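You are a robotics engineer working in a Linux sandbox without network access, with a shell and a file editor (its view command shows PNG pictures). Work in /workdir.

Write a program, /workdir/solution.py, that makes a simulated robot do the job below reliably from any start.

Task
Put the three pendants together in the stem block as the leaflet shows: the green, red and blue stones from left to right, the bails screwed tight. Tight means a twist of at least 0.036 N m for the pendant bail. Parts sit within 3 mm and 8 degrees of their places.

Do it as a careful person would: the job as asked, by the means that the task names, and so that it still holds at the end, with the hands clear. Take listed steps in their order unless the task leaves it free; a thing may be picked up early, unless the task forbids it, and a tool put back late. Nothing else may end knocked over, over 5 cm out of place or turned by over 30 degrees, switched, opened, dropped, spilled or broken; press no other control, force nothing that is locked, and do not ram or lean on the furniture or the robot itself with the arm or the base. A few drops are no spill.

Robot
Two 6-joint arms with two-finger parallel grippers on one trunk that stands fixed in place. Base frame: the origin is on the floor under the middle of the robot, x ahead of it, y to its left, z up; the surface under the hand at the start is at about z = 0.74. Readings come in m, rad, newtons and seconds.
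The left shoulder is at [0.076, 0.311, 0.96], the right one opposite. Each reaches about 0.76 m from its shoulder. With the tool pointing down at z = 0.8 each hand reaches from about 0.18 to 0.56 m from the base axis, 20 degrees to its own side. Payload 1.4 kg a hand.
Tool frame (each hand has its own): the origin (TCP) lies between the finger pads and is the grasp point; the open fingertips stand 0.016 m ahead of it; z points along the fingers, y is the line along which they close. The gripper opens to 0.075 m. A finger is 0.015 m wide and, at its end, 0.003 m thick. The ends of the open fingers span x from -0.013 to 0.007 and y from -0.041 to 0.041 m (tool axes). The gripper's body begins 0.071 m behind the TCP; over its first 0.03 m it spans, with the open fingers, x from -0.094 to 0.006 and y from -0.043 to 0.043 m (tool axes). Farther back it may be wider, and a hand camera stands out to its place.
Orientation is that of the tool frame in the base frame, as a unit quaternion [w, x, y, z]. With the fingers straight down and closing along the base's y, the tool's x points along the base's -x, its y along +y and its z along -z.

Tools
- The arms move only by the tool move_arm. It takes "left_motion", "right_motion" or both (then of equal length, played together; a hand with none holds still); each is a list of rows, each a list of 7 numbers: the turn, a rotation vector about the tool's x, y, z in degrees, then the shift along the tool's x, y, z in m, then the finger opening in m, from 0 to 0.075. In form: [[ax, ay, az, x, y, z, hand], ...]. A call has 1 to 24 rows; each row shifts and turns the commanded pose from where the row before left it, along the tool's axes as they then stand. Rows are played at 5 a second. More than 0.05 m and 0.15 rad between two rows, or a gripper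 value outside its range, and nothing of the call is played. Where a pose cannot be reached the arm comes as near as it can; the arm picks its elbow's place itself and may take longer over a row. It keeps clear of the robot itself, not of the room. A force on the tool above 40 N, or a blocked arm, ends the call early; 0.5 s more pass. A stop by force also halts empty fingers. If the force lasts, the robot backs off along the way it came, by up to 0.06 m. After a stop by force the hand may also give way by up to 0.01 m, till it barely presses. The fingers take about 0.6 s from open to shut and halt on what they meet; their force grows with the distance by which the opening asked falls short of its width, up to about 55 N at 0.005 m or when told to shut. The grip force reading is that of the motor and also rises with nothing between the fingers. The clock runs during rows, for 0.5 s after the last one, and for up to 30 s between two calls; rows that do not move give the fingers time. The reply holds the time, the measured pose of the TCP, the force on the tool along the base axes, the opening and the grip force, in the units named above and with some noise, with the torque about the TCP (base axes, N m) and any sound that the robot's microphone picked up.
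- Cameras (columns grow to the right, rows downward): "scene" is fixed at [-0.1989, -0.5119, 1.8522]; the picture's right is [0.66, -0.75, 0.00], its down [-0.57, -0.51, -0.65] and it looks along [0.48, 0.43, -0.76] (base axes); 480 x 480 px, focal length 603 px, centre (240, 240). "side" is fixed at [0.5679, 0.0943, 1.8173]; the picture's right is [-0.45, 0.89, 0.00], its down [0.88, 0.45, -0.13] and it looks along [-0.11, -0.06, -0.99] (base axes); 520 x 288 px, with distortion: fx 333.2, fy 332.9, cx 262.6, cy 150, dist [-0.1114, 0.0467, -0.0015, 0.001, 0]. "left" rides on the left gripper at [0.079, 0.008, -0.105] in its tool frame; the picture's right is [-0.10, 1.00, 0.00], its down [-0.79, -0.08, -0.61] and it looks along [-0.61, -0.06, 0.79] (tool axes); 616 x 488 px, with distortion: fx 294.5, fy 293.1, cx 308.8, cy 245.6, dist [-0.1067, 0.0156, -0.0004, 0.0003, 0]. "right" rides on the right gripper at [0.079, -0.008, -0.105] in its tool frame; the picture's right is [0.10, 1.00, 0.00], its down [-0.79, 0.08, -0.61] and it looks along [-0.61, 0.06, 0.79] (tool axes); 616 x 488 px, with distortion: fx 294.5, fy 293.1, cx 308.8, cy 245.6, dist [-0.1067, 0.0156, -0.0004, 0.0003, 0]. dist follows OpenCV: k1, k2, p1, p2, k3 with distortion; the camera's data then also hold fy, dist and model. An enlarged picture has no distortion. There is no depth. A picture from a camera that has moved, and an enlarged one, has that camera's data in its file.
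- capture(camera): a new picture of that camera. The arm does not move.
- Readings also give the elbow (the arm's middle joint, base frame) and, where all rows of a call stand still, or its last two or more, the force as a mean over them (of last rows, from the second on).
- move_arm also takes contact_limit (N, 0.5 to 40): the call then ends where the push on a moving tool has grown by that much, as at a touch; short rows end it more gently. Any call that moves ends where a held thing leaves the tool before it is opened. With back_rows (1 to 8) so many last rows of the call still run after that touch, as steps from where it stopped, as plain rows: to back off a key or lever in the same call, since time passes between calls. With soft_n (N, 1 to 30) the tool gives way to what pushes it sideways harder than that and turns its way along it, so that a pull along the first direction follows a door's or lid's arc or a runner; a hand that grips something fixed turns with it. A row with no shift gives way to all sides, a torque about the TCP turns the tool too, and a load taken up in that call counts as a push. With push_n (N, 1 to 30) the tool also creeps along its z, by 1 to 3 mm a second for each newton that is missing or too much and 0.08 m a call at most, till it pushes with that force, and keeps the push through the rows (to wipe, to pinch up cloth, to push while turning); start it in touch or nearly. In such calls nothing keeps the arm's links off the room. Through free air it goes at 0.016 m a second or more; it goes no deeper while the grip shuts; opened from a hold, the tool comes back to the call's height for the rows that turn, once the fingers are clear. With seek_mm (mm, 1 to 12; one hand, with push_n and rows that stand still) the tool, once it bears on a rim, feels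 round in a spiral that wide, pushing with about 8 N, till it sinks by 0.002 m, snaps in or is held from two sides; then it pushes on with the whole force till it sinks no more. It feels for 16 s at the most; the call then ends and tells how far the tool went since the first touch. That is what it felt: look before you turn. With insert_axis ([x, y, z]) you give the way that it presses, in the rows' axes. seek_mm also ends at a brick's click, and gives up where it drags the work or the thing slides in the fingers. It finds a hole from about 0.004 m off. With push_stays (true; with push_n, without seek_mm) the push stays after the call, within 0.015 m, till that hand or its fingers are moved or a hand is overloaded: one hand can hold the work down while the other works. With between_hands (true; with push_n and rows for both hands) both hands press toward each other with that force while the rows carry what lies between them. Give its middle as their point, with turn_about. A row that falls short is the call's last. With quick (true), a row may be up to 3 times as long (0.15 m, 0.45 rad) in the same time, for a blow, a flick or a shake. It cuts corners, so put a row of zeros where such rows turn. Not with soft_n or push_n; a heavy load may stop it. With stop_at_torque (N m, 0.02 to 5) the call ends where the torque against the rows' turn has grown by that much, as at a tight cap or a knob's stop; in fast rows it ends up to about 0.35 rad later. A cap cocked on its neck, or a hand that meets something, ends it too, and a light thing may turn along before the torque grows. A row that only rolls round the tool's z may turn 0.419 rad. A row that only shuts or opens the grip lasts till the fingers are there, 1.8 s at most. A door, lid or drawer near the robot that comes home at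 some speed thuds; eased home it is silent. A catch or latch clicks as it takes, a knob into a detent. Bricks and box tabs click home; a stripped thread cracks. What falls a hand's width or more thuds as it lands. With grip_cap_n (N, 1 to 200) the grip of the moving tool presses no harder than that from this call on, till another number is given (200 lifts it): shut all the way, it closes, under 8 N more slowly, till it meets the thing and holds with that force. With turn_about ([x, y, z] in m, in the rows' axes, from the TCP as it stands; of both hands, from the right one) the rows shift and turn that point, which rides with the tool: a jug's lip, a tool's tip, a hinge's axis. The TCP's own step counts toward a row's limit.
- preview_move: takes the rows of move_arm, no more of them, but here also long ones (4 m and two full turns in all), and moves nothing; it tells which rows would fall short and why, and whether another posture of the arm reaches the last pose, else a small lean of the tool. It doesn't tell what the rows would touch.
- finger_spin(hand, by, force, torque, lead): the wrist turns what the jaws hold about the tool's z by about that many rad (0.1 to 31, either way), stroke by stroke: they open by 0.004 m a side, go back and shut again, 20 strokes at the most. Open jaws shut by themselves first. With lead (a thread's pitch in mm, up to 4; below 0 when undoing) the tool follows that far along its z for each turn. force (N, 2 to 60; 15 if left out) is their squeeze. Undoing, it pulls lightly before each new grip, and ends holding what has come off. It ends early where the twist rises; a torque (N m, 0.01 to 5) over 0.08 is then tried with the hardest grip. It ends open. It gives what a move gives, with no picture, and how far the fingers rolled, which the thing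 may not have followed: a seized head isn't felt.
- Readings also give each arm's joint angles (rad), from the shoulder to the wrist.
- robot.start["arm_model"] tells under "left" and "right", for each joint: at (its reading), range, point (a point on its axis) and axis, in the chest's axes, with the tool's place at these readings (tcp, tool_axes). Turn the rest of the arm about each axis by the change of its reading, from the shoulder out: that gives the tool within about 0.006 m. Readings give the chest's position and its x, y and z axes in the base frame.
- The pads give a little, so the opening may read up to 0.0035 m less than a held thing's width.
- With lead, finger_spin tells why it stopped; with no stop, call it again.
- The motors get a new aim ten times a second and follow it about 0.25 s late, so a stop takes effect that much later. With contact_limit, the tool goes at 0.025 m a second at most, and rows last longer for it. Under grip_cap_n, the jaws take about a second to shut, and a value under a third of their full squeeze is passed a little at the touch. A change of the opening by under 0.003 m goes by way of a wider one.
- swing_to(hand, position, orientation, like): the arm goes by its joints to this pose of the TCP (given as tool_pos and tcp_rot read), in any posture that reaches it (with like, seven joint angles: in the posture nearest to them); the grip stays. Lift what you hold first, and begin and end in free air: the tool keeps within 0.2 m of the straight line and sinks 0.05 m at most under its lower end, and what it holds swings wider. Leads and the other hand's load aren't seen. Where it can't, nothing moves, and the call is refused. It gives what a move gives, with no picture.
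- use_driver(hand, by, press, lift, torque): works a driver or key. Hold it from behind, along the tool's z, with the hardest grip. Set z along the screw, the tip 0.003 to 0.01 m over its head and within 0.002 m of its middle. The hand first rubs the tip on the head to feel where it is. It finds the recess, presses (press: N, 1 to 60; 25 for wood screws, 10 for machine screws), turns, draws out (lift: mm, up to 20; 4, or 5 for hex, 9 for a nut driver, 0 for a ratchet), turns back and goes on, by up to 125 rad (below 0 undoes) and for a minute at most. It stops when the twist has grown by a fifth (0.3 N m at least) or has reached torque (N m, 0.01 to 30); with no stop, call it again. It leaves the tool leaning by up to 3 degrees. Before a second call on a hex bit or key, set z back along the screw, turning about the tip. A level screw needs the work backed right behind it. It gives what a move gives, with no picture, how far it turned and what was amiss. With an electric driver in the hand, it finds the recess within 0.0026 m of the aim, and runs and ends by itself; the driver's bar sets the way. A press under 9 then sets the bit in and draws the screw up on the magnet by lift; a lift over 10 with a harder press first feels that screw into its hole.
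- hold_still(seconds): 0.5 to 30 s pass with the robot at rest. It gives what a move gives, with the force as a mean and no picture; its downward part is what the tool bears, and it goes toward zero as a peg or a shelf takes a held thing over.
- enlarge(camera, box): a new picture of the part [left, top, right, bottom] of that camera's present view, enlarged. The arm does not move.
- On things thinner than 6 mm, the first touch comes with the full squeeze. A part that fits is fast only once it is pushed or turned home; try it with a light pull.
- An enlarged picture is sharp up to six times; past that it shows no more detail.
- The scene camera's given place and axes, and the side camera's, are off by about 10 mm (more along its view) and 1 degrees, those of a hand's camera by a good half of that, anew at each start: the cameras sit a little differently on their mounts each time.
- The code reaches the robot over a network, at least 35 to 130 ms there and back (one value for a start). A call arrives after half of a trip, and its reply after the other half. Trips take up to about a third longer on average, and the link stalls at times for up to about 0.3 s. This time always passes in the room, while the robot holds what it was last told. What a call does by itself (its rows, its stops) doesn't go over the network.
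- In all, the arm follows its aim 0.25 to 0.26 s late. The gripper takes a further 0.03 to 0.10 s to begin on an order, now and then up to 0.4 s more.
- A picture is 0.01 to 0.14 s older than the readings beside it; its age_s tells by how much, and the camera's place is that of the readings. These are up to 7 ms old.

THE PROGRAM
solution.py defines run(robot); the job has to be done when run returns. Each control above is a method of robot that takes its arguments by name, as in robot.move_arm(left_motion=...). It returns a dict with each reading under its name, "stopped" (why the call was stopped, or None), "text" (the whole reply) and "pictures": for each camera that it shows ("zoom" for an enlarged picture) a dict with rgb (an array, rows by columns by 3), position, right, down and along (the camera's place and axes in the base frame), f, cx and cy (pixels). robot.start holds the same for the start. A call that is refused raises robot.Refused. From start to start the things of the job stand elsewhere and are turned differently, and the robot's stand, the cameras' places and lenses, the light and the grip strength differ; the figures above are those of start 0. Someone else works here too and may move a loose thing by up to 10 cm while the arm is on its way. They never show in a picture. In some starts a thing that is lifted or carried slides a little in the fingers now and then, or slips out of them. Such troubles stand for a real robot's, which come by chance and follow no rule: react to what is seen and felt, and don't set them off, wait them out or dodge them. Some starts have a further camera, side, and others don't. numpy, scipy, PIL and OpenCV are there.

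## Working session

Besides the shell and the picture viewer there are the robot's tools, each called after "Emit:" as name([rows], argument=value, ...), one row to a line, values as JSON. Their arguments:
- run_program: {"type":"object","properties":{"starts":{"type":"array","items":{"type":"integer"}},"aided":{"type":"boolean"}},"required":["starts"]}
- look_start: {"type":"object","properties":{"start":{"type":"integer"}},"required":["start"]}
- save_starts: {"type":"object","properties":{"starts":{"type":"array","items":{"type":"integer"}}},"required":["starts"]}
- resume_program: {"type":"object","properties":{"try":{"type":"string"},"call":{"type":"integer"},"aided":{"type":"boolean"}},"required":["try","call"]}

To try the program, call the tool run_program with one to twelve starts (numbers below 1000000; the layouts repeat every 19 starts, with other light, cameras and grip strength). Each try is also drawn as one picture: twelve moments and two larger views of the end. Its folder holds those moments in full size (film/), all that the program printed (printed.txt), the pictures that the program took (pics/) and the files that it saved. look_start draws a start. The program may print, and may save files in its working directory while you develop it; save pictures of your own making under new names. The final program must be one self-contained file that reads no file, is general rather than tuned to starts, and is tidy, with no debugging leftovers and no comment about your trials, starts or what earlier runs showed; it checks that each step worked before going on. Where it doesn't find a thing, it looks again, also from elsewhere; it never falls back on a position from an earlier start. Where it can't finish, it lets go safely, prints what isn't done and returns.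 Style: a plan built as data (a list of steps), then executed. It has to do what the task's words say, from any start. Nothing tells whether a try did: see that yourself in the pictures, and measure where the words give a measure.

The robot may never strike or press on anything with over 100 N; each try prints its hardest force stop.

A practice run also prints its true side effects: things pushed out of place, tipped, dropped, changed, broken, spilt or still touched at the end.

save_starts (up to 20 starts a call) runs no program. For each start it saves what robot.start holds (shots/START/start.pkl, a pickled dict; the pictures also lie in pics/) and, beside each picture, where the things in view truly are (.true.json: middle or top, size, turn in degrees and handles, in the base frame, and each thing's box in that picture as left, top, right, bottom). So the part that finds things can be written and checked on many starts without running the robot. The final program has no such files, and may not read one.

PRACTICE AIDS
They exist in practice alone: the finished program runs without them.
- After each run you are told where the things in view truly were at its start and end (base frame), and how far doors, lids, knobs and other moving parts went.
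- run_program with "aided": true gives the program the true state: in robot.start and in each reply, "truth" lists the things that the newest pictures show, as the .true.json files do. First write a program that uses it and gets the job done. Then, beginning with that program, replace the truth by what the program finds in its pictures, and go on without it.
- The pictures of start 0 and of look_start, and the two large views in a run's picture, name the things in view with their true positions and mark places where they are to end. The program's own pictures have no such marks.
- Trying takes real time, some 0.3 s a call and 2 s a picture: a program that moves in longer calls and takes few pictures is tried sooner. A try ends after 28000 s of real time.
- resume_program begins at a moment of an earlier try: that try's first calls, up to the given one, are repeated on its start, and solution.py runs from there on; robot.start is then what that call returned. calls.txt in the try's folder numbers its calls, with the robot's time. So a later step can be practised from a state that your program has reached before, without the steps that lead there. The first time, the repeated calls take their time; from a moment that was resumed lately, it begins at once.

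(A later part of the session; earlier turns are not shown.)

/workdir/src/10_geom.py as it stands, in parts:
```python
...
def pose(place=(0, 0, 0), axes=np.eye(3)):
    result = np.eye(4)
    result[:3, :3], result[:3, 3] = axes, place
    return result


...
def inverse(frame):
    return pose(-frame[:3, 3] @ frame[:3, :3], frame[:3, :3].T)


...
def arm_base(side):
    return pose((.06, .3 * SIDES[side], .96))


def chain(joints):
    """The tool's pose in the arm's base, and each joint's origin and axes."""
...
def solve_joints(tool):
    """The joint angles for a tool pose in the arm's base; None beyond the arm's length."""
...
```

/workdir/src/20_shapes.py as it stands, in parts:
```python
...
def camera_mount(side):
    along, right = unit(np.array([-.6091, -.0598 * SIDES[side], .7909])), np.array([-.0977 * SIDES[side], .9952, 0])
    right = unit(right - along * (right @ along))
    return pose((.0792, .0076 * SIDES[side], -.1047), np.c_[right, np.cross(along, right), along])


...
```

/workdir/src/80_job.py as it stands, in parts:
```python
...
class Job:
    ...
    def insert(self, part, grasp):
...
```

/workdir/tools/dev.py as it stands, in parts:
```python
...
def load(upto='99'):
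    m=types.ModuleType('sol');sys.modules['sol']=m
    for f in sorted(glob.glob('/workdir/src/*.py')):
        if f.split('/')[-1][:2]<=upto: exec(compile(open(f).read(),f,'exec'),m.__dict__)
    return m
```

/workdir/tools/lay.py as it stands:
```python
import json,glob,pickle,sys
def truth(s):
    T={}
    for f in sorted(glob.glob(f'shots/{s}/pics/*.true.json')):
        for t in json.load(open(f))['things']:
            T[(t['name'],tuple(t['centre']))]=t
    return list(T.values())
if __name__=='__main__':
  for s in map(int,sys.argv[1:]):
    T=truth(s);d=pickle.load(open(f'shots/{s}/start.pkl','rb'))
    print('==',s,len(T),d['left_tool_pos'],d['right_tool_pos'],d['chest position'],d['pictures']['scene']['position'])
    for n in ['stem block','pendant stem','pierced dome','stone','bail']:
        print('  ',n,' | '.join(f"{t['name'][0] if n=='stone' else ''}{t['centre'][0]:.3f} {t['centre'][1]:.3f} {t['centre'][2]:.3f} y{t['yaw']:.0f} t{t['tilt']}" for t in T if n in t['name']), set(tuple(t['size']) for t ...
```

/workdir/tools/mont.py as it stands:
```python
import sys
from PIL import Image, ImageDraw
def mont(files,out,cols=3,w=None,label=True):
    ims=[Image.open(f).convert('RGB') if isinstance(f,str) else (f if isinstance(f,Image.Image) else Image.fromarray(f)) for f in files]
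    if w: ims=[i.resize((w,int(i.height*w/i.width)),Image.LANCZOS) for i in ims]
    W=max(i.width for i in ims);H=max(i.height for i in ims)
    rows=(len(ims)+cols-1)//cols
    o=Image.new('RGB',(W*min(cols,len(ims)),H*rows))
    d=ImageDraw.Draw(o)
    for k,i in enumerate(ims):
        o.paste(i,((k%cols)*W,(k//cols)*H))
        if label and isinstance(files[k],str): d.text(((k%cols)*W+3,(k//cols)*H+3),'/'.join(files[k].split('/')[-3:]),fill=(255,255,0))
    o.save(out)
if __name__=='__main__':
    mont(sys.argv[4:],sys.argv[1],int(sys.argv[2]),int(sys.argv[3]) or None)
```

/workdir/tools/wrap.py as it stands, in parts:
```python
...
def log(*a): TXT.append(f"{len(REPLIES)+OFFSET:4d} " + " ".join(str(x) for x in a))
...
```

Emit:
resume_program(try="018_start13", call=443, aided=true)

```text
start 13: the program ran to its end; ended at 860 s after 21 calls; force stops 0; side effects: dome top is still touched; bail is still touched; picture: runs/020_start13/film.png
truly, at the start (base frame, m): stem block middle [0.352, 0.121, 0.75], turned -47.0 degrees; pendant stem middle [0.606, 0.459, 0.774], turned -91.0 degrees; pierced dome middle [0.541, 0.461, 0.765], turned -91.0 degrees; green stone bead middle [0.414, 0.316, 0.746], turned -35.0 degrees; pierced dome middle [0.584, -0.127, 0.767], turned -98.0 degrees; pendant stem middle [0.604, 0.389, 0.774], turned -91.0 degrees; pierced dome middle [0.539, 0.391, 0.765], turned -91.0 degrees; red stone bead middle [0.607, 0.038, 0.746], turned -177.0 degrees; pierced dome middle [0.574, -0.196, 0.767], turned -98.0 degrees; pendant stem middle [0.603, 0.319, 0.774], turned -91.0 degrees; pierced dome middle [0.538, 0.321, 0.765], turned -91.0 degrees; pierced dome middle [0.564, -0.265, 0.767], turned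 -98.0 degrees; pendant bail middle [0.502, 0.012, 0.752], turned 117.0 degrees; pendant bail middle [0.453, -0.021, 0.752], turned -4.0 degrees; pendant bail middle [0.523, -0.218, 0.761], turned 69.0 degrees; stone board middle [0.539, 0.391, 0.752], turned -91.0 degrees
truly, at the end (base frame, m): stem block middle [0.322, 0.034, 0.75], turned -82.0 degrees; pendant stem middle [0.313, 0.104, 0.774], turned -173.0 degrees; pierced dome middle [0.313, 0.104, 0.78], turned -125.0 degrees; green stone bead middle [0.314, 0.104, 0.784], turned -124.0 degrees; pierced dome middle [0.314, 0.104, 0.789], turned -51.0 degrees; pendant stem middle [0.604, 0.389, 0.774], turned -91.0 degrees; pierced dome middle [0.539, 0.391, 0.765], turned -91.0 degrees; red stone bead middle [0.607, 0.038, 0.746], turned -177.0 degrees; pierced dome middle [0.574, -0.196, 0.767], turned -98.0 degrees; pendant stem middle [0.603, 0.319, 0.774], turned -91.0 degrees; pierced dome middle [0.538, 0.321, 0.765], turned -91.0 degrees; pierced dome middle [0.564, -0.265, 0.767], turned -98.0 degrees; pendant bail middle [0.502, 0.012, 0.752], turned 117.0 degrees; pendant bail middle [0.315, 0.105, 0.808], turned 117.0 degrees; pendant bail middle [0.523, -0.218, 0.761], turned 69.0 degrees; stone board middle [0.539, 0.391, 0.752], turned -91.0 degrees
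 0.808], -107.0, 1)]
773.6 [0.3138, 0.1039, 0.8141] F [2.5, 4.4, 3.4] T [0.06, 0.01, 0.05] w 0.012 17.4 q6 1.484 None ["right joints allow a turn about the tool's z of: [0.524, -3.665]"]
       [([0.313, 0.103, 0.774], -172.0, 0), ([0.313, 0.103, 0.808], -136.0, 0)]
775.2 [0.3126, 0.105, 0.8146] F [0.8, -0.1, -0.6] T [0.02, 0.04, -0.01] w 0.0221 0.0 q6 1.484 None ["right joints allow a turn about the tool's z of: [0.524, -1.222]"]
       [([0.313, 0.103, 0.774], -172.0, 0), ([0.313, 0.103, 0.808], -136.0, 0)]
777.7 [0.3151, 0.1024, 0.8111] F [-4.5, -8.0, 0.1] T [0.08, 0.01, -0.05] w 0.0221 0.1 q6 -0.459 None ["right joints allow a turn about the tool's z of: [2.618, -1.571]"]
       [([0.313, 0.104, 0.774], -172.0, 1), ([0.313, 0.105, 0.808], -125.0, 1)]
779.3 [0.3146, 0.0993, 0.8116] F [0.6, 3.9, 1.5] T [0.05, -0.02, -0.06] w 0.0122 17.6 q6 -0.464 None ["right joints allow a turn about the tool's z of: [2.618, -1.571]"]
       [([0.314, 0.103, 0.774], -172.0, 3), ([0.316, 0.103, 0.808], -125.0, 3)]
780.6 [0.3135, 0.0998, 0.8115] F [2.4, 5.0, 1.9] T [0.03, 0.04, 0.07] w 0.0122 16.8 q6 -0.157 None ["right joints allow a turn about the tool's z of: [2.269, -1.92]"]
       [([0.313, 0.103, 0.774], -175.0, 2), ([0.315, 0.103, 0.808], -144.0, 2)]
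782.1 [0.3124, 0.0999, 0.8114] F [-0.8, -0.6, 2.3] T [0.02, -0.06, 0.08] w 0.0122 17.0 q6 0.166 None ["right joints allow a turn about the tool's z of: [1.92, -2.269]"]
       [([0.313, 0.103, 0.774], -176.0, 2), ([0.314, 0.103, 0.808], -165.0, 2)]
783.4 [0.3124, 0.1011, 0.8113] F [0.5, 4.1, 2.3] T [0.02, -0.02, 0.09] w 0.0122 17.6 q6 0.489 None ["right joints allow a turn about the tool's z of: [1.571, -2.618]"]
       [([0.313, 0.103, 0.774], -175.0, 2), ([0.315, 0.103, 0.808], 175.0, 2)]
809.0 [0.3154, 0.1042, 0.8109] F [-0.6, 1.2, 0.6] T [0.01, -0.01, -0.04] w 0.0118 8.6 q6 2.053 the arm has no room for the strokes ['fingers rolled: 1.1', 'strokes: 4']
       [([0.313, 0.104, 0.774], -174.0, 2), ([0.314, 0.105, 0.808], 117.0, 2)]
838.4 [0.3151, 0.1053, 0.811] F [2.9, 3.5, -1.1] T [0.0, 0.0, 0.0] w 0.0117 12.6 q6 2.051 the arm has no room for the strokes ['fingers rolled: 0.052', 'strokes: 3']
       [([0.313, 0.104, 0.774], -174.0, 2), ([0.314, 0.105, 0.808], 117.0, 2)]
860.3 [0.316, 0.1042, 0.8107] F [2.5, 1.3, -0.1] T [-0.02, -0.01, 0.04] w 0.0118 6.4 q6 2.051 the arm has no room for the strokes ['fingers rolled: 0.052', 'strokes: 3']
       [([0.313, 0.104, 0.774], -173.0, 2), ([0.315, 0.105, 0.808], 117.0, 2)]
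```

```bash
cd /workdir && cat runs/020_start13/printed.txt | cut -c1-260
```

```text
       [([0.313, 0.103, 0.774], -172.0, 1), ([0.313, 0.102, 0.808], -107.0, 1)]
773.6 [0.3138, 0.1039, 0.8141] F [2.5, 4.4, 3.4] T [0.06, 0.01, 0.05] w 0.012 17.4 q6 1.484 None ["right joints allow a turn about the tool's z of: [0.524, -3.665]"]
       [([0.313, 0.103, 0.774], -172.0, 0), ([0.313, 0.103, 0.808], -136.0, 0)]
775.2 [0.3126, 0.105, 0.8146] F [0.8, -0.1, -0.6] T [0.02, 0.04, -0.01] w 0.0221 0.0 q6 1.484 None ["right joints allow a turn about the tool's z of: [0.524, -1.222]"]
       [([0.313, 0.103, 0.774], -172.0, 0), ([0.313, 0.103, 0.808], -136.0, 0)]
777.7 [0.3151, 0.1024, 0.8111] F [-4.5, -8.0, 0.1] T [0.08, 0.01, -0.05] w 0.0221 0.1 q6 -0.459 None ["right joints allow a turn about the tool's z of: [2.618, -1.571]"]
       [([0.313, 0.104, 0.774], -172.0, 1), ([0.313, 0.105, 0.808], -125.0, 1)]
779.3 [0.3146, 0.0993, 0.8116] F [0.6, 3.9, 1.5] T [0.05, -0.02, -0.06] w 0.0122 17.6 q6 -0.464 None ["right joints allow a turn about the tool's z of: [2.618, -1.571]"]
       [([0.314, 0.103, 0.774], -172.0, 3), ([0.316, 0.103, 0.808], -125.0, 3)]
780.6 [0.3135, 0.0998, 0.8115] F [2.4, 5.0, 1.9] T [0.03, 0.04, 0.07] w 0.0122 16.8 q6 -0.157 None ["right joints allow a turn about the tool's z of: [2.269, -1.92]"]
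       [([0.313, 0.103, 0.774], -175.0, 2), ([0.315, 0.103, 0.808], -144.0, 2)]
782.1 [0.3124, 0.0999, 0.8114] F [-0.8, -0.6, 2.3] T [0.02, -0.06, 0.08] w 0.0122 17.0 q6 0.166 None ["right joints allow a turn about the tool's z of: [1.92, -2.269]"]
       [([0.313, 0.103, 0.774], -176.0, 2), ([0.314, 0.103, 0.808], -165.0, 2)]
783.4 [0.3124, 0.1011, 0.8113] F [0.5, 4.1, 2.3] T [0.02, -0.02, 0.09] w 0.0122 17.6 q6 0.489 None ["right joints allow a turn about the tool's z of: [1.571, -2.618]"]
       [([0.313, 0.103, 0.774], -175.0, 2), ([0.315, 0.103, 0.808], 175.0, 2)]
809.0 [0.3154, 0.1042, 0.8109] F [-0.6, 1.2, 0.6] T [0.01, -0.01, -0.04] w 0.0118 8.6 q6 2.053 the arm has no room for the strokes ['fingers rolled: 1.1', 'strokes: 4']
       [([0.313, 0.104, 0.774], -174.0, 2), ([0.314, 0.105, 0.808], 117.0, 2)]
838.4 [0.3151, 0.1053, 0.811] F [2.9, 3.5, -1.1] T [0.0, 0.0, 0.0] w 0.0117 12.6 q6 2.051 the arm has no room for the strokes ['fingers rolled: 0.052', 'strokes: 3']
       [([0.313, 0.104, 0.774], -174.0, 2), ([0.314, 0.105, 0.808], 117.0, 2)]
860.3 [0.316, 0.1042, 0.8107] F [2.5, 1.3, -0.1] T [-0.02, -0.01, 0.04] w 0.0118 6.4 q6 2.051 the arm has no room for the strokes ['fingers rolled: 0.052', 'strokes: 3']
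       [([0.313, 0.104, 0.774], -173.0, 2), ([0.315, 0.105, 0.808], 117.0, 2)]
```

```bash
cd /workdir && cat > solution.py <<'EOF'
import numpy as np
def run(robot):
    out = open("log.txt", "w")
    def show(r):
        print(r.get("t"), r["right_tool_pos"], "F", r["right_force"], "Tz", r["right_torque"][2], "w", r["right_gripper_width"], r["right_grip_force"], "q6", r["right_joint angles"][6], r["stopped"] or "", [l for l in r["text"].split("\n") if not l.startswith(("left_", "chest", "right", "t:", "stopped"))] or "", file=out, end=" ")
    def truth():
        c = robot.enlarge(camera="right", box=[200,150,420,330])
        T = c["truth"]; T = T["things"] if isinstance(T, dict) else T
        print([(t["centre"][2], t["yaw"], t["tilt"]) for t in T if abs(t["centre"][1]-0.1)<.03 and t["centre"][0]<.34 and "pendant" in t["name"]], file=out)
        return T
    def mv(rows, **k): return robot.move_arm(right_motion=rows, **k)
    T = truth(); print([t for t in T if "bail" in t["name"]], file=out)
    mv([[0,0,0,0,0,0,.026]]*2)
    mv([[0,0,0,0,0,-.003,.026]])
    for i in range(22):
        mv([[0,0,0,0,0,0,.026]]*2+[[0,0,-15,0,0,0,.026]]*10+[[0,0,0,0,0,0,.026]])
        mv([[0,0,0,0,0,0,0]]*2, grip_cap_n=10 if i<16 else 20 if i<19 else 55)
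        r = mv([[0,0,15,0,0,0,0]]*10+[[0,0,0,0,0,0,0]]); show(r); truth()
    out.close()
EOF
```

```text
(no output)
```

Emit:
resume_program(try="018_start13", call=443, aided=true)

```text
start 13: the program ran to its end; ended at 970 s after 91 calls; force stops 0; side effects: bail is still touched; picture: runs/021_start13/film.png
truly, at the start (base frame, m): stem block middle [0.352, 0.121, 0.75], turned -47.0 degrees; pendant stem middle [0.606, 0.459, 0.774], turned -91.0 degrees; pierced dome middle [0.541, 0.461, 0.765], turned -91.0 degrees; green stone bead middle [0.414, 0.316, 0.746], turned -35.0 degrees; pierced dome middle [0.584, -0.127, 0.767], turned -98.0 degrees; pendant stem middle [0.604, 0.389, 0.774], turned -91.0 degrees; pierced dome middle [0.539, 0.391, 0.765], turned -91.0 degrees; red stone bead middle [0.607, 0.038, 0.746], turned -177.0 degrees; pierced dome middle [0.574, -0.196, 0.767], turned -98.0 degrees; pendant stem middle [0.603, 0.319, 0.774], turned -91.0 degrees; pierced dome middle [0.538, 0.321, 0.765], turned -91.0 degrees; pierced dome middle [0.564, -0.265, 0.767], turned -98.0 degrees; pendant bail middle [0.502, 0.012, 0.752], turned 117.0 degrees; pendant bail middle [0.453, -0.021, 0.752], turned -4.0 degrees; pendant bail middle [0.523, -0.218, 0.761], turned 69.0 degrees; stone board middle [0.539, 0.391, 0.752], turned -91.0 degrees
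truly, at the end (base frame, m): stem block middle [0.322, 0.034, 0.75], turned -82.0 degrees; pendant stem middle [0.314, 0.103, 0.774], turned 178.0 degrees; pierced dome middle [0.313, 0.103, 0.78], turned -75.0 degrees; green stone bead middle [0.315, 0.103, 0.784], turned -77.0 degrees; pierced dome middle [0.314, 0.103, 0.789], turned 15.0 degrees; pendant stem middle [0.604, 0.389, 0.774], turned -91.0 degrees; pierced dome middle [0.539, 0.391, 0.765], turned -91.0 degrees; red stone bead middle [0.607, 0.038, 0.746], turned -177.0 degrees; pierced dome middle [0.574, -0.196, 0.767], turned -98.0 degrees; pendant stem middle [0.603, 0.319, 0.774], turned -91.0 degrees; pierced dome middle [0.538, 0.321, 0.765], turned -91.0 degrees; pierced dome middle [0.564, -0.265, 0.767], turned -98.0 degrees; pendant bail middle [0.502, 0.012, 0.752], turned 117.0 degrees; pendant bail middle [0.315, 0.103, 0.805], turned -165.0 degrees; pendant bail middle [0.523, -0.218, 0.761], turned 69.0 degrees; stone board middle [0.539, 0.391, 0.752], turned -91.0 degrees
```

```bash
cd /workdir && cat runs/021_start13/log.txt | cut -c1-400
```

```text
[(0.774, -172.0, 1), (0.808, -107.0, 1)]
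[{'name': 'pendant bail', 'centre': [0.502, 0.012, 0.752], 'size': [0.012, 0.012, 0.024], 'yaw': 117.0, 'tilt': 0, 'foot_top_z': [0.74, 0.764]}, {'name': 'pendant bail', 'centre': [0.313, 0.102, 0.808], 'size': [0.012, 0.012, 0.024], 'yaw': -107.0, 'tilt': 1, 'foot_top_z': [0.796, 0.82]}, {'name': 'pendant bail', 'centre': [0.523, -0.218, 0.761], 'size': [0.012, 0.012, 0.024], 'yaw': 69.0, 'tilt':
782.7 [0.31, 0.103, 0.8118] F [3.9, 5.9, 0.9] Tz 0.02 w 0.0126 6.8 q6 0.976   [(0.774, -174.0, 4), (0.808, 106.0, 4)]
791.5 [0.3096, 0.1035, 0.8117] F [4.3, 6.1, 2.0] Tz 0.05 w 0.012 9.8 q6 0.976   [(0.774, -174.0, 3), (0.808, -43.0, 3)]
800.8 [0.3093, 0.1029, 0.812] F [3.8, 8.4, 2.0] Tz 0.02 w 0.0118 9.9 q6 0.977   [(0.774, -174.0, 3), (0.807, 177.0, 3)]
809.7 [0.3101, 0.1033, 0.8118] F [3.5, 7.1, 2.3] Tz 0.02 w 0.0118 8.2 q6 0.981   [(0.774, -173.0, 5), (0.807, 43.0, 5)]
818.9 [0.3083, 0.1032, 0.8117] F [3.5, 7.1, 2.7] Tz 0.05 w 0.0118 7.8 q6 0.976   [(0.774, -173.0, 4), (0.807, -93.0, 4)]
827.8 [0.3082, 0.1031, 0.8122] F [5.3, 9.3, 1.8] Tz 0.08 w 0.0118 8.8 q6 0.981   [(0.774, -173.0, 4), (0.807, 132.0, 4)]
837.0 [0.3081, 0.1034, 0.8118] F [3.3, 6.2, 1.6] Tz 0.04 w 0.0118 8.3 q6 0.974   [(0.774, -173.0, 4), (0.807, -3.0, 4)]
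845.8 [0.3086, 0.1031, 0.812] F [3.7, 7.2, 1.7] Tz 0.03 w 0.0118 8.4 q6 0.983   [(0.774, -173.0, 4), (0.807, -138.0, 4)]
854.9 [0.3082, 0.1028, 0.8119] F [3.0, 6.9, 2.1] Tz 0.02 w 0.0117 7.2 q6 0.976   [(0.774, -172.0, 7), (0.806, 88.0, 7)]
863.9 [0.3095, 0.1035, 0.8118] F [3.5, 6.2, 1.0] Tz 0.03 w 0.0118 9.1 q6 0.981   [(0.774, -173.0, 5), (0.806, -49.0, 5)]
873.0 [0.308, 0.1029, 0.8119] F [4.2, 7.1, 1.5] Tz 0.07 w 0.0117 6.7 q6 0.981   [(0.774, -172.0, 7), (0.806, 177.0, 7)]
882.9 [0.3109, 0.103, 0.8119] F [3.3, 6.3, 1.6] Tz 0.02 w 0.0118 8.0 q6 0.979   [(0.774, -172.0, 6), (0.806, 42.0, 6)]
892.7 [0.3083, 0.1033, 0.8118] F [4.0, 6.4, 1.9] Tz 0.02 w 0.0118 9.3 q6 0.974   [(0.774, -173.0, 5), (0.806, -92.0, 4)]
901.5 [0.31, 0.1034, 0.8119] F [2.4, 5.9, 0.4] Tz -0.01 w 0.0118 10.1 q6 0.976   [(0.774, -172.0, 6), (0.805, 132.0, 6)]
910.9 [0.308, 0.1034, 0.8119] F [3.8, 6.9, 1.1] Tz 0.04 w 0.0115 12.2 q6 0.976   [(0.774, -172.0, 5), (0.805, -3.0, 5)]
919.8 [0.3084, 0.1028, 0.812] F [3.5, 7.0, 1.4] Tz 0.07 w 0.0115 10.3 q6 0.974   [(0.774, -173.0, 7), (0.805, -134.0, 7)]
928.3 [0.3053, 0.1035, 0.8116] F [4.0, 6.9, 0.2] Tz 0.11 w 0.0114 17.9 q6 0.977   [(0.774, -176.0, 3), (0.805, 90.0, 3)]
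936.8 [0.305, 0.103, 0.8124] F [2.4, 7.7, 0.2] Tz 0.07 w 0.0115 17.9 q6 0.976   [(0.775, -176.0, 3), (0.806, -39.0, 3)]
945.7 [0.3069, 0.1046, 0.8142] F [2.9, 7.6, 3.2] Tz -0.1 w 0.0061 26.5 q6 0.993   [(0.775, -170.0, 13), (0.806, -43.0, 13)]
954.0 [0.3044, 0.1023, 0.8134] F [3.2, 9.9, 1.5] Tz 0.13 w 0.0102 51.2 q6 0.969   [(0.775, -176.0, 5), (0.806, -159.0, 5)]
961.6 [0.2995, 0.1019, 0.8134] F [1.5, 7.2, 1.6] Tz 0.58 w 0.0025 50.9 q6 0.92   [(0.774, 178.0, 3), (0.805, -164.0, 4)]
969.6 [0.2981, 0.1017, 0.8126] F [0.6, 5.9, 1.7] Tz 0.64 w 0.0024 51.3 q6 0.918   [(0.774, 178.0, 3), (0.805, -165.0, 3)]
```

```bash
cd /workdir && cat tools/dev.py | head -40; cat tools/flex.py; cat tools/ed.py; python - <<'EOF'
import pickle
c=pickle.load(open('/workdir/runs/018_start13/cmds.pkl','rb')); print(type(c), len(c)); 
k=list(c)[:3] if isinstance(c,dict) else range(3)
for i in k: print(i, c[i])
EOF
```

```text
import glob,sys,pickle,json,types
sys.path[:0]=['/workdir/tools']
from mont import mont
from lay import truth
import numpy as np
np.set_printoptions(precision=2,suppress=True,linewidth=200)
def load(upto='99'):
    m=types.ModuleType('sol');sys.modules['sol']=m
    for f in sorted(glob.glob('/workdir/src/*.py')):
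        if f.split('/')[-1][:2]<=upto: exec(compile(open(f).read(),f,'exec'),m.__dict__)
    return m
import sys;sys.path.insert(0,'/workdir/tools')
from replay import *
os.chdir('/workdir/tmp')
m=replay(sys.argv[1],int(sys.argv[2]) if len(sys.argv)>2 else 10**9,'flex')
os.makedirs('/workdir/runs/flex',exist_ok=True);open('/workdir/runs/flex/log.txt','w').write('\n'.join(m.TXT)+'\n')
def ed(f,*pairs):
    import glob
    p=f if f.startswith('/') else glob.glob(f'/workdir/src/{f}*.py')[0];s=open(p).read()
    for a,b in zip(pairs[::2],pairs[1::2]):
        if isinstance(a,tuple):
            i=s.index(a[0]);j=s.index(a[1],i+1) if a[1] else len(s);s=s[:i]+b+s[j:]
        else:
            assert s.count(a)==1,(s.count(a),a);s=s.replace(a,b)
    open(p,'w').write(s)
<class 'dict'> 406
0 ('right', array([-0.37759522,  0.11006486,  0.21622626, -0.32683887, -0.01258127,
        0.37509626]))
1 ('left', array([-0.16898145,  0.07461142,  0.16572983, -0.24477394,  0.00520586,
        0.16796892]))
2 ('left', array([ 0.55695288,  0.00307871,  0.37094155, -0.38222552, -0.006     ,
       -0.05795288]))
```

```bash
cd /workdir && cat tools/replay.py && cat > tmp/creep.py <<'EOF'
import pickle,numpy as np
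np.set_printoptions(precision=0,suppress=True,linewidth=200)
c=pickle.load(open('/workdir/runs/018_start13/cmds.pkl','rb'))
s,R=pickle.load(open('/workdir/runs/018_start13/log.pkl','rb'))
def J(r,side):
    sign={'left':1,'right':-1}[side]
    return (np.delete(r[side+'_joint angles'],2)-np.pi/2*np.array([0,0,1,1,1,0]))*(-sign,1,1,1,sign,sign)
last=None
for i,(n,k,r) in enumerate(R):
    if n=='move_arm':
        side='left' if 'left_motion' in k else 'right'
        rows=np.array(k[side+'_motion'])
        if np.abs(rows[:,:6]).max()<1e-7 and i in c:
            print(i,side,'dt %.1f'%(r['t']-last['t']),'lead',1e3*(c[i][1]-J(last,side)),'dq',1e3*(J(r,side)-J(last,side)),'dp',np.round(1e4*(np.array(r[side+'_tool_pos'])-last[side+'_tool_pos'])),'w',rows[0,6])
    if 't' in r: last=r
# parked arm creep
side='right'
for i in range(99,190,6):
    n,k,r=R[i]
    if 't' in r: print(i,r['t'],1e3*J(r,side),r[side+'_tool_pos'])
EOF
python tmp/creep.py
```

```text
"""replay.py RUN calls... [cur] [w=..] [k=..] [cols=..] [crop=name]: overlays of the fits at these calls"""
import sys,os;sys.path.insert(0,'/workdir/tools')
from dev import *
import cv2
from PIL import Image
class Stop(BaseException): pass
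def replay(run,upto=10**9,cur=False,hook=None,pre=None):
    d=f'/workdir/runs/{run}';start,R=pickle.load(open(d+'/log.pkl','rb'))
    src=open(d+'/solution.py').read()
    if cur:
        k=src.index('\nRESUME = ');k2=src.index('# ======== development')
        src=''.join(open(f).read() for f in sorted(glob.glob('/workdir/src/*.py')))+src[k:k2]+open('/workdir/tools/wrap.py').read()+src[src.index('print(l[:110])')+15:]
    m=types.ModuleType('sol');sys.modules['sol']=m;exec(compile(src,'sol','exec'),m.__dict__)
    if cur=='flex':
        if not os.path.exists(d+'/cmds.pkl'):
            C={}
            def rec(m0): m0.patch(m0.Arm,'note',lambda r,s,*a:C.__setitem__(len(m0.REPLIES),(s.side,s.command.copy())))
            replay(run,pre=rec);pickle.dump(C,open(d+'/cmds.pkl','wb'));sys.modules['sol']=m
        C=pickle.load(open(d+'/cmds.pkl','rb'));ARMS={};_note=m.Arm.note
        def note(s,reply,command=None):
            ARMS[s.side]=s;ks=[k for k in C if 0<k<=rb.n and C[k][0]==s.side]
            _note(s,reply,C[max(ks)][1] if ks else command)
        m.Arm.note=note
    m.time=types.SimpleNamespace(sleep=lambda s:None,process_time=m.time.process_time)
    class Robot:
        class Refused(Exception): pass
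        n=0
        def __getattr__(s,name):
            def call(**k):
                if s.n>=len(R) or s.n+m.OFFSET>=upto: raise Stop
                if cur=='flex':
                    while name=='enlarge' and s.n<len(R) and R[s.n][0]!='enlarge':
                        s.n+=1
                        if s.n in C: ARMS[C[s.n][0]].note(R[s.n-1][2])
                    if s.n>=len(R): raise Stop
                    m.OFFSET=0
                    if name!='enlarge' and R[s.n][0]=='enlarge':
                        del m.REPLIES[s.n-1:];return [x[2] for x in R[:s.n] if x[0]!='enlarge'][-1]
                    m.REPLIES[:]=R[:s.n];name_=R[s.n][0]
                else: name_=name
                n,_,r=R[s.n];s.n+=1
                if n!=name_: print('diverged at',s.n+m.OFFSET);raise Stop
                r=dict(r);r['pictures']={c:dict(p,rgb=np.array(Image.open(pic(s.n,c)).convert('RGB'))) for c,p in r['pictures'].items()}
                return r
            return call
    def pic(n,c):
        return files[n]
    ns=[k+1 for k,x in enumerate(R) if x[0]=='enlarge']
    files=m.FILES=dict(zip(ns,sorted(glob.glob(d+'/pics/*_zoom.png'),key=lambda f:int(f.split('/')[-1].split('_')[0]))[-len(ns):]))
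    rb=Robot();rb.start=start;m.HOOK['fit']=(lambda *a:hook(m,rb.n+m.OFFSET,*a)) if hook else (lambda *a:None)
    if pre: pre(m)
    try: m.run(rb)
    except Stop: pass
    return m
def draw(v,items,k=2):
    im=cv2.resize(np.clip(255*(v.rgb/255)**.7,0,255).astype(np.uint8),None,fx=k,fy=k,interpolation=cv2.INTER_CUBIC)
    for pts,col in items:
        for u in v.project(pts): cv2.circle(im,tuple(np.round(((u+.5)*k-.5)*16).astype(int).tolist()),14,col,-1,cv2.LINE_AA,4)
    return im
if __name__=='__main__':
    o=dict(x.split('=') for x in sys.argv if '=' in x);calls=[int(x) for x in sys.argv[2:] if x.isdigit()];V={}
    def hook(m,n,sc,view,name,exp,f):
        if n in calls:
            h=sc.hider(view,sc.shapes,name);ok=f.merit>=.5
            V.setdefault(n,(view,[]))[1].append((view.outline(sc.shapes[name],f.frame,h,120)[0],(0,255,0) if ok else (255,0,0)))
    m=replay(sys.argv[1],max(calls),'flex' if 'flex' in sys.argv else 'cur' in sys.argv,hook)
    ims=[]
    for n in calls:
        if n in V: im=draw(*V[n],int(o.get('k',2)))
        else: im=np.array(Image.open(m.FILES[n-m.OFFSET]).convert('RGB').resize((1232,976)))
        c=float(o.get('crop',1));H,W=im.shape[:2];im=im[int(H*(1-c)/2):int(H*(1+c)/2),int(W*(1-c)/2):int(W*(1+c)/2)].copy()
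        cv2.putText(im,str(n),(5,25),0,.8,(255,255,0),2);ims.append(im)
    mont(ims,'/workdir/tmp/m.png',int(o.get('cols',3)),int(o.get('w',600)))
    if 'log' in sys.argv: print('\n'.join(m.TXT[-int(o.get('n',40)):]))
84 left dt 1.2 lead [-1.  7.  9. -5.  5. -7.] dq [-2.  0.  2. -2. -1.  0.] dp [ 0. -9. -2.] w 0.0
95 left dt 1.2 lead [-4. -1. -0. -7. -7. -2.] dq [ 0.  0.  0. -1.  0.  0.] dp [ 2. -4. -1.] w 0.07
111 186.5 [  503.  -202.   820. -1363.   405.   106.] [0.3146, -0.09, 0.9278]
117 199.1 [-143. -272.  647. -609.  147.   12.] [0.2728, -0.3064, 0.9382]
123 208.8 [-539.   28.  358. -363.  -12.   24.] [0.2535, -0.4195, 0.9484]
129 221.1 [-541.   28.  356. -363.  -14.   23.] [0.2533, -0.4199, 0.9484]
135 228.7 [-541.   28.  356. -363.  -14.   23.] [0.2533, -0.4201, 0.9485]
141 235.7 [-541.   28.  356. -363.  -14.   23.] [0.2533, -0.4202, 0.9485]
147 243.2 [-543.   28.  356. -361.  -14.   23.] [0.2536, -0.4206, 0.9488]
153 253.0 [-543.   30.  354. -361.  -14.   23.] [0.2536, -0.4207, 0.9489]
159 260.5 [-543.   30.  354. -361.  -14.   23.] [0.2536, -0.4208, 0.9489]
165 267.1 [-543.   30.  354. -361.  -14.   23.] [0.2536, -0.4208, 0.9489]
171 278.0 [-543.   30.  354. -361.  -14.   23.] [0.2536, -0.4209, 0.9489]
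177 290.4 [-543.   30.  354. -361.  -14.   23.] [0.2536, -0.421, 0.9489]
183 297.8 [-543.   30.  354. -361.  -16.   23.] [0.2536, -0.421, 0.9489]
```

```bash
cd /workdir && cat > tmp/creep.py <<'EOF'
import pickle,numpy as np,sys
sys.path.insert(0,'tools')
from dev import load
m=load('20')
from scipy.spatial.transform import Rotation
np.set_printoptions(precision=1,suppress=True,linewidth=200)
c=pickle.load(open('/workdir/runs/018_start13/cmds.pkl','rb'))
s,R=pickle.load(open('/workdir/runs/018_start13/log.pkl','rb'))
def J(r,side):
    if 't' not in r:
        p=r['pictures']['zoom'];axes=Rotation.from_matrix(np.c_[p["right"],p["down"],p["along"]]).as_matrix()
        return m.solve_joints(m.inverse(m.arm_base(side))@m.pose(p['position'],axes)@m.inverse(m.camera_mount(side)))
    sign={'left':1,'right':-1}[side]
    j=(np.delete(r[side+'_joint angles'],2)-np.pi/2*np.array([0,0,1,1,1,0]))*(-sign,1,1,1,sign,sign)
    tool, origins, turns = m.chain(j)
    slopes = np.cross(np.einsum("jab,jb->ja", turns, m.AXES), tool[:3, 3] - origins).T
    return j+np.linalg.pinv(slopes) @ (r[f"{side}_tool_pos"] - (m.arm_base(side) @ tool)[:3, 3])
T=[float(l.split()[1]) for l in open('/workdir/runs/018_start13/calls.txt') if l[0].isdigit()]
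for i,(n,k,r) in enumerate(R):
    if n=='move_arm':
        side='left' if 'left_motion' in k else 'right'
        rows=np.array(k[side+'_motion'])
        if np.abs(rows[:,:6]).max()<1e-7 and R[i-1][0]=='enlarge':
            cm=c[i+1][1];a,b,d=J(R[i-2][2],side),J(R[i-1][2],side),J(r,side)
            print(i+1,side[0],'lead',1e3*(cm-a),'look',1e3*(b-a),'grip',1e3*(d-b),'dp',1e3*(m.chain(d)[0]-m.chain(b)[0])[:3,3],'w',round(rows[0,6],3))
EOF
python tmp/creep.py
```

```text
107 l lead [-3.1 20.4 -8.9  7.3  2.1  4. ] look [ 0.8 -0.5  0.   0.6 -0.5 -2.5] grip [-2.6  2.4  2.1 -4.5  1.6  3.5] dp [ 0.4 -1.3 -1.7] w 0.0
183 l lead [ 0.1 10.7  2.7  2.2  3.7 -3.7] look [-0.6 -1.2  1.8 -0.5 -0.6 -0.9] grip [ 1.4  1.  -0.9 -0.8  1.  -0.1] dp [ 0.7  0.2 -0.1] w 0.02
197 l lead [-7.3 16.1 -0.6 -0.1  7.6  2.2] look [ 0.7 -0.3  0.8 -0.1 -0.4 -0.5] grip [-2.5  2.2  1.1 -4.9  1.5  0.5] dp [ 0.7 -0.8 -1. ] w 0.0
228 l lead [ 1.2 12.3 -1.2  1.1 -3.5 -3.4] look [ 0.5 -1.4  2.1 -0.9 -0.1 -0.4] grip [ 1.1  4.2 -2.2  0.1 -0.2  0.6] dp [ 0.3  0.1 -0.8] w 0.048
239 l lead [-2.8 21.6 -7.9  6.4 -2.2 -0.5] look [ 1.2 -1.1  1.7 -0.2 -1.1 -2. ] grip [-2.2  1.3  2.6 -1.6  0.6  2.1] dp [-0.9 -0.8 -0.9] w 0.0
274 l lead [ 1.4 17.2 -3.8  3.8 -1.3 -3.8] look [ 1.  -1.3  2.4 -0.7 -0.6 -0.6] grip [-1.  -0.7 -6.7 12.  -0.2  0.3] dp [-0.3 -0.2  1.8] w 0.021
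286 r lead [-3.4 22.3 -5.8  1.5  0.4  3.6] look [-1.6 -3.6  8.9 -5.1 -0.   0.7] grip [ 1.1  7.2 -1.8 -0.1 -0.1 -0.7] dp [-0.9  0.4 -3.3] w 0.0
402 r lead [-7.6 22.5 -6.2  0.1  4.9 11.3] look [-0.6 -1.8  6.7 -4.6  0.   0.1] grip [ 0.2  9.3 -7.8  5.2 -0.1 -0.2] dp [-0.1  0.  -2.3] w 0.048
413 r lead [-6.  25.3 -9.7  1.4 -0.5  6.8] look [-1.5 -2.   7.4 -6.1  0.2 -0.2] grip [ 1.2  5.6 -7.5  3.3 -2.3  0.2] dp [ 0.3  0.4 -0.8] w 0.0
```

```bash
cd /workdir && cat > tmp/creep2.py <<'EOF'
import pickle,numpy as np,sys
sys.path.insert(0,'tools')
from dev import load
m=load('20')
from scipy.spatial.transform import Rotation
np.set_printoptions(precision=1,suppress=True,linewidth=200)
for run in sys.argv[1:]:
  s,R=pickle.load(open(f'/workdir/runs/{run}/log.pkl','rb'))
  D={'left':[],'right':[]}
  for i,(n,k,r) in enumerate(R):
    if n=='enlarge' and R[i-1][0]=='move_arm':
        side=k['camera'];p=r['pictures']['zoom'];axes=Rotation.from_matrix(np.c_[p["right"],p["down"],p["along"]]).as_matrix()
        T=m.pose(p['position'],axes)@m.inverse(m.camera_mount(side))
        q=R[i-1][2];U=m.pose(q[side+'_tool_pos'],Rotation.from_quat(np.array(q[side+'_tcp_rot'])[[1,2,3,0]]).as_matrix())
        if side+'_motion' in R[i-1][1]:
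            rows=np.array(R[i-1][1][side+'_motion']);mv=U[:3,:3]@rows[-3:,3:6].sum(0)
            g=m.gap(T,U);D[side].append(np.r_[i+1,1e3*g,1e3*mv,q[side+'_joint angles'][3],q[side+'_joint angles'][6]])
  for side in D:
    A=np.array(D[side]);print(run,side,len(A),'mean',A[:,1:7].mean(0),'sd',A[:,1:7].std(0))
  if len(sys.argv)==2: print(np.array(D['right'])[5:40])
EOF
python tmp/creep2.py 018_start13; python tmp/creep2.py 018_start7 017_start2 017_start9
```

```text
018_start13 left 55 mean [-0.2  0.3  0.1 -0.3  0.3 -0.6] sd [0.2 0.2 0.2 0.8 0.8 0.8]
018_start13 right 61 mean [-0.4 -1.  -0.7 -0.2  0.4 -1. ] sd [0.2 0.2 0.1 0.8 0.9 0.9]
[[288.   -0.6  -1.2  -0.8   0.2   1.9  -0.6   0.   -0.1  13.4   1.   -0.1]
 [300.   -0.6  -0.9  -0.7   0.2  -0.6  -1.1  -1.5  -1.2 -24.2   1.5  -0.7]
 [302.   -0.1  -0.9  -0.6   0.3   1.5  -1.   -0.7  -0.2 -15.7   1.5  -0.7]
 [308.   -0.5  -0.9  -0.5  -0.5   1.4   0.7   1.5  -1.  -10.1   1.5  -0.7]
 [316.   -0.7  -0.7  -0.5  -0.5   1.2  -1.1  -0.    0.   -3.6   1.5  -0.7]
 [319.    0.1  -0.9  -0.6   0.3  -0.4  -1.1  -0.9   1.    9.7   1.5  -0.7]
 [324.   -0.   -0.7  -0.7  -2.3   0.8  -1.    1.5  -1.  -10.1   1.5  -0.7]
 [328.   -0.2  -0.9  -0.6  -0.4   1.4  -0.   -0.1   0.   -4.    1.5  -0.7]
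 [331.   -0.6  -1.   -0.6   0.3  -1.1  -0.3   0.3   0.8   9.1   1.5  -0.7]
 [335.   -0.6  -0.9  -0.7  -0.6   1.4  -1.5   1.5  -1.  -10.1   1.5  -0.7]
 [342.   -0.5  -1.1  -1.    0.6   0.4  -0.4  -0.    0.1  -5.2   1.5  -0.7]
 [345.   -0.1  -0.9  -0.9   0.3   2.3  -1.5   4.1  -0.1   9.9   1.5  -0.7]
 [347.   -0.2  -0.7  -0.7  -0.    0.9  -1.9   1.6  -1.1 -10.1   1.5  -0.7]
 [350.   -0.2  -0.7  -0.7  -1.2  -0.1   0.2   0.    0.1  -3.1   1.5  -0.7]
 [353.   -0.   -0.9  -0.6   1.4   0.1   0.5   4.1   1.5   9.9   1.4  -0.7]
 [359.   -0.4  -0.7  -0.7  -0.8  -0.   -1.2   1.5  -1.1 -10.1   1.4  -0.7]
 [364.   -0.2  -0.8  -1.2  -0.1   1.4  -0.9  -0.    0.1  -3.8   1.4  -0.7]
 [367.   -0.4  -0.9  -0.6   0.3   0.6  -2.7   1.2  -3.9   2.7   1.5  -0.7]
 [373.   -0.3  -0.8  -0.7  -1.1   1.6   0.3   1.6  -1.  -10.1   1.5  -0.7]
 [381.   -0.1  -0.8  -0.9  -0.5   0.8  -0.3  -0.    0.1  -4.2   1.5  -0.7]
 [384.   -0.   -0.7  -0.9  -0.2   1.   -1.3   0.8  -0.    9.1   1.5  -0.7]
 [386.   -0.2  -0.8  -0.6  -0.3  -0.6   0.4   1.6  -1.1 -10.1   1.4  -0.7]
 [389.   -0.2  -0.7  -0.8   0.5   0.8  -0.1   0.1   0.2  -3.4   1.5  -0.7]
 [392.   -0.3  -0.7  -0.7   0.2   0.9  -0.9   1.    2.1  10.    1.4  -0.7]
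 [398.   -0.2  -1.   -0.8   1.8   1.6  -0.1   1.6  -1.  -10.1   1.4  -0.7]
 [401.   -0.3  -0.9  -0.8  -0.7  -0.1  -2.1   0.1   0.1  -3.8   1.4  -0.7]
 [404.   -0.4  -1.1  -0.7   0.1   1.   -0.2   0.1  -0.1  13.4   1.4  -0.7]
 [407.   -0.4  -0.6  -0.9  -1.6   1.1  -2.   -0.7   0.9 -20.    0.9  -1.1]
 [409.   -0.3  -0.9  -0.9   0.2   0.1  -0.5   1.4  -0.2 -13.2   0.9  -1.1]
 [412.    0.   -0.8  -0.8  -1.4   0.9  -0.2   1.1  -1.5 -10.1   1.   -1.1]
 [415.   -0.5  -1.   -0.7   0.3   1.1  -0.9   0.1  -0.1  13.4   0.9  -1.1]
 [427.   -0.7  -1.   -0.7   0.1  -0.   -2.6  -0.4  -0.3  -9.4   0.8   1. ]
 [429.   -0.6  -0.9  -0.6   0.9   0.2  -2.    1.6   0.7 -14.4   0.8   1. ]
 [435.   -0.7  -1.2  -0.9   0.9  -1.   -2.5   1.6  -1.  -10.    0.8   1. ]
 [443.   -0.8  -1.1  -0.5   0.    1.4  -0.7  -0.    0.1  -3.    0.8   1. ]]
018_start7 left 33 mean [ 0.4  0.4  0.2 -0.7 -1.8 -0.5] sd [0.1 0.2 0.2 0.8 0.8 0.9]
018_start7 right 10 mean [ 0.4  0.7 -2.3 -0.3 -1.6 -1.2] sd [0.6 1.7 0.2 0.6 0.7 0.8]Traceback (most recent call last):
  File "/workdir/tmp/creep2.py", line 19, in <module>
    A=np.array(D[side]);print(run,side,len(A),'mean',A[:,1:7].mean(0),'sd',A[:,1:7].std(0))
                                                     ~^^^^^^^
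IndexError: too many indices for array: array is 1-dimensional, but 2 were indexed
```

```bash
cd /workdir && cat > tmp/creep3.py <<'EOF'
import pickle,numpy as np,sys
sys.path.insert(0,'tools')
from dev import load
m=load('20')
from scipy.spatial.transform import Rotation
np.set_printoptions(precision=1,suppress=True,linewidth=200)
def cam(p): return m.pose(p['position'],Rotation.from_matrix(np.c_[p["right"],p["down"],p["along"]]).as_matrix())
def tool(q,side): return m.pose(q[side+'_tool_pos'],Rotation.from_quat(np.array(q[side+'_tcp_rot'])[[1,2,3,0]]).as_matrix())
for run in sys.argv[1:]:
  s,R=pickle.load(open(f'/workdir/runs/{run}/log.pkl','rb'))
  M={side:m.inverse(tool(s,side))@cam(s['pictures'][side]) for side in m.SIDES}
  print(run,[1e3*m.gap(M[x],m.camera_mount(x)) for x in M], s['chest position'])
  D={'left':[],'right':[]}
  for i,(n,k,r) in enumerate(R):
    if n=='enlarge' and R[i-1][0]=='move_arm' and k['camera']+'_motion' in R[i-1][1]:
        side=k['camera'];T=cam(r['pictures']['zoom'])@m.inverse(M[side])
        j=m.solve_joints(m.inverse(m.arm_base(side))@T)
        D[side].append(1e3*np.r_[m.gap(T,tool(R[i-1][2],side)),m.gap(m.arm_base(side)@m.chain(j)[0],T)[:3]])
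    if n=='move_arm':
        side='left' if 'left_motion' in k else 'right'
        rows=np.array(k[side+'_motion'])
        if np.abs(rows[:,:6]).max()<1e-7: print('   grip',i+1,side[0],round(r['t']-last['t'],1),1e3*(np.array(r[side+'_tool_pos'])-last[side+'_tool_pos']),round(rows[0,6],3))
    if 't' in r: last=r
  for side in D:
    if D[side]: A=np.array(D[side]);print(' ',side,len(A),'mean',A.mean(0),'sd',A.std(0))
EOF
python tmp/creep3.py 018_start13 018_start7 017_start2 017_start9
```

```text
018_start13 [array([0.1, 0.6, 0.1, 0.9, 0.7, 0.1]), array([ 0.5, -0.8,  0.7, -0.3,  0.6,  1.6])] [-0.0001, -0.0002, 0.9599]
   grip 85 l 1.2 [ 0.  -0.9 -0.2] 0.0
   grip 96 l 1.2 [ 0.2 -0.4 -0.1] 0.07
   grip 107 l 1.6 [ 0.2 -0.9 -1.5] 0.0
   grip 183 l 1.4 [ 0.2  0.3 -0.1] 0.02
   grip 197 l 2.2 [ 0.4 -0.6 -1.1] 0.0
   grip 228 l 1.3 [ 0.1  0.5 -0.8] 0.048
   grip 239 l 2.0 [-1.3 -0.5 -0.8] 0.0
   grip 274 l 1.6 [-0.6  0.3  1.8] 0.021
   grip 286 r 2.2 [-1.5 -0.8 -3.7] 0.0
   grip 402 r 1.6 [-0.4 -0.9 -3.1] 0.048
   grip 413 r 1.8 [ 0.3 -0.4 -1.6] 0.0
  left 55 mean [-0.4 -0.   0.2 -0.1 -0.5 -0.3 -0.   0.  -0. ] sd [0.3 0.2 0.2 1.1 0.9 0.8 0.  0.  0. ]
  right 61 mean [-0.7 -0.5  0.1 -0.1 -0.2  0.4 -0.  -0.  -0. ] sd [0.6 0.3 0.2 1.  0.9 0.9 0.  0.  0. ]
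018_start7 [array([-0.1,  0.5,  0.1, -0.2, -2.8, -0.3]), array([-0.6,  0.3,  3.3, -0.5, -1.2,  1.5])] [-0.0002, 0.0001, 0.9601]
   grip 87 l 1.2 [ 0.6 -1.2 -1.5] 0.0
   grip 104 l 1.2 [-0.2 -0.4  0. ] 0.07
   grip 113 l 1.8 [-1.4 -0.9 -3.6] 0.0
   grip 169 l 1.5 [-0.6  0.6 -0.6] 0.02
   grip 181 l 2.3 [-0.2 -0.2 -0.1] 0.0
   grip 194 r 0.8 [-0.2  0.2  0.1] 0.075
   grip 208 l 1.5 [-0.5  0.7 -2.1] 0.048
   grip 218 l 2.3 [-0.6 -1.2 -0.8] 0.0
  left 33 mean [-0.1  0.3 -0.1  0.7 -0.1 -0.6 -0.   0.  -0. ] sd [0.2 0.4 0.2 1.6 1.2 0.9 0.  0.  0. ]
  right 10 mean [-0.7  0.2  0.5 -1.1 -1.2  0.1 -0.  -0.  -0. ] sd [0.3 0.7 0.1 1.  1.  0.8 0.  0.  0. ]
017_start2 [array([-0.2,  0.7, -0.3, -0.1,  1.9,  0.3]), array([ 0.9,  0.2,  0.6, -0.7,  0.8, -1.4])] [0.0, -0.0001, 0.96]
017_start9 [array([ 0.4, -0.1, -0.3,  0.6,  0.2, -1.2]), array([-0.8, -1.1,  0.7, -0.9,  0.1, -1.3])] [0.0001, -0.0001, 0.96]
```

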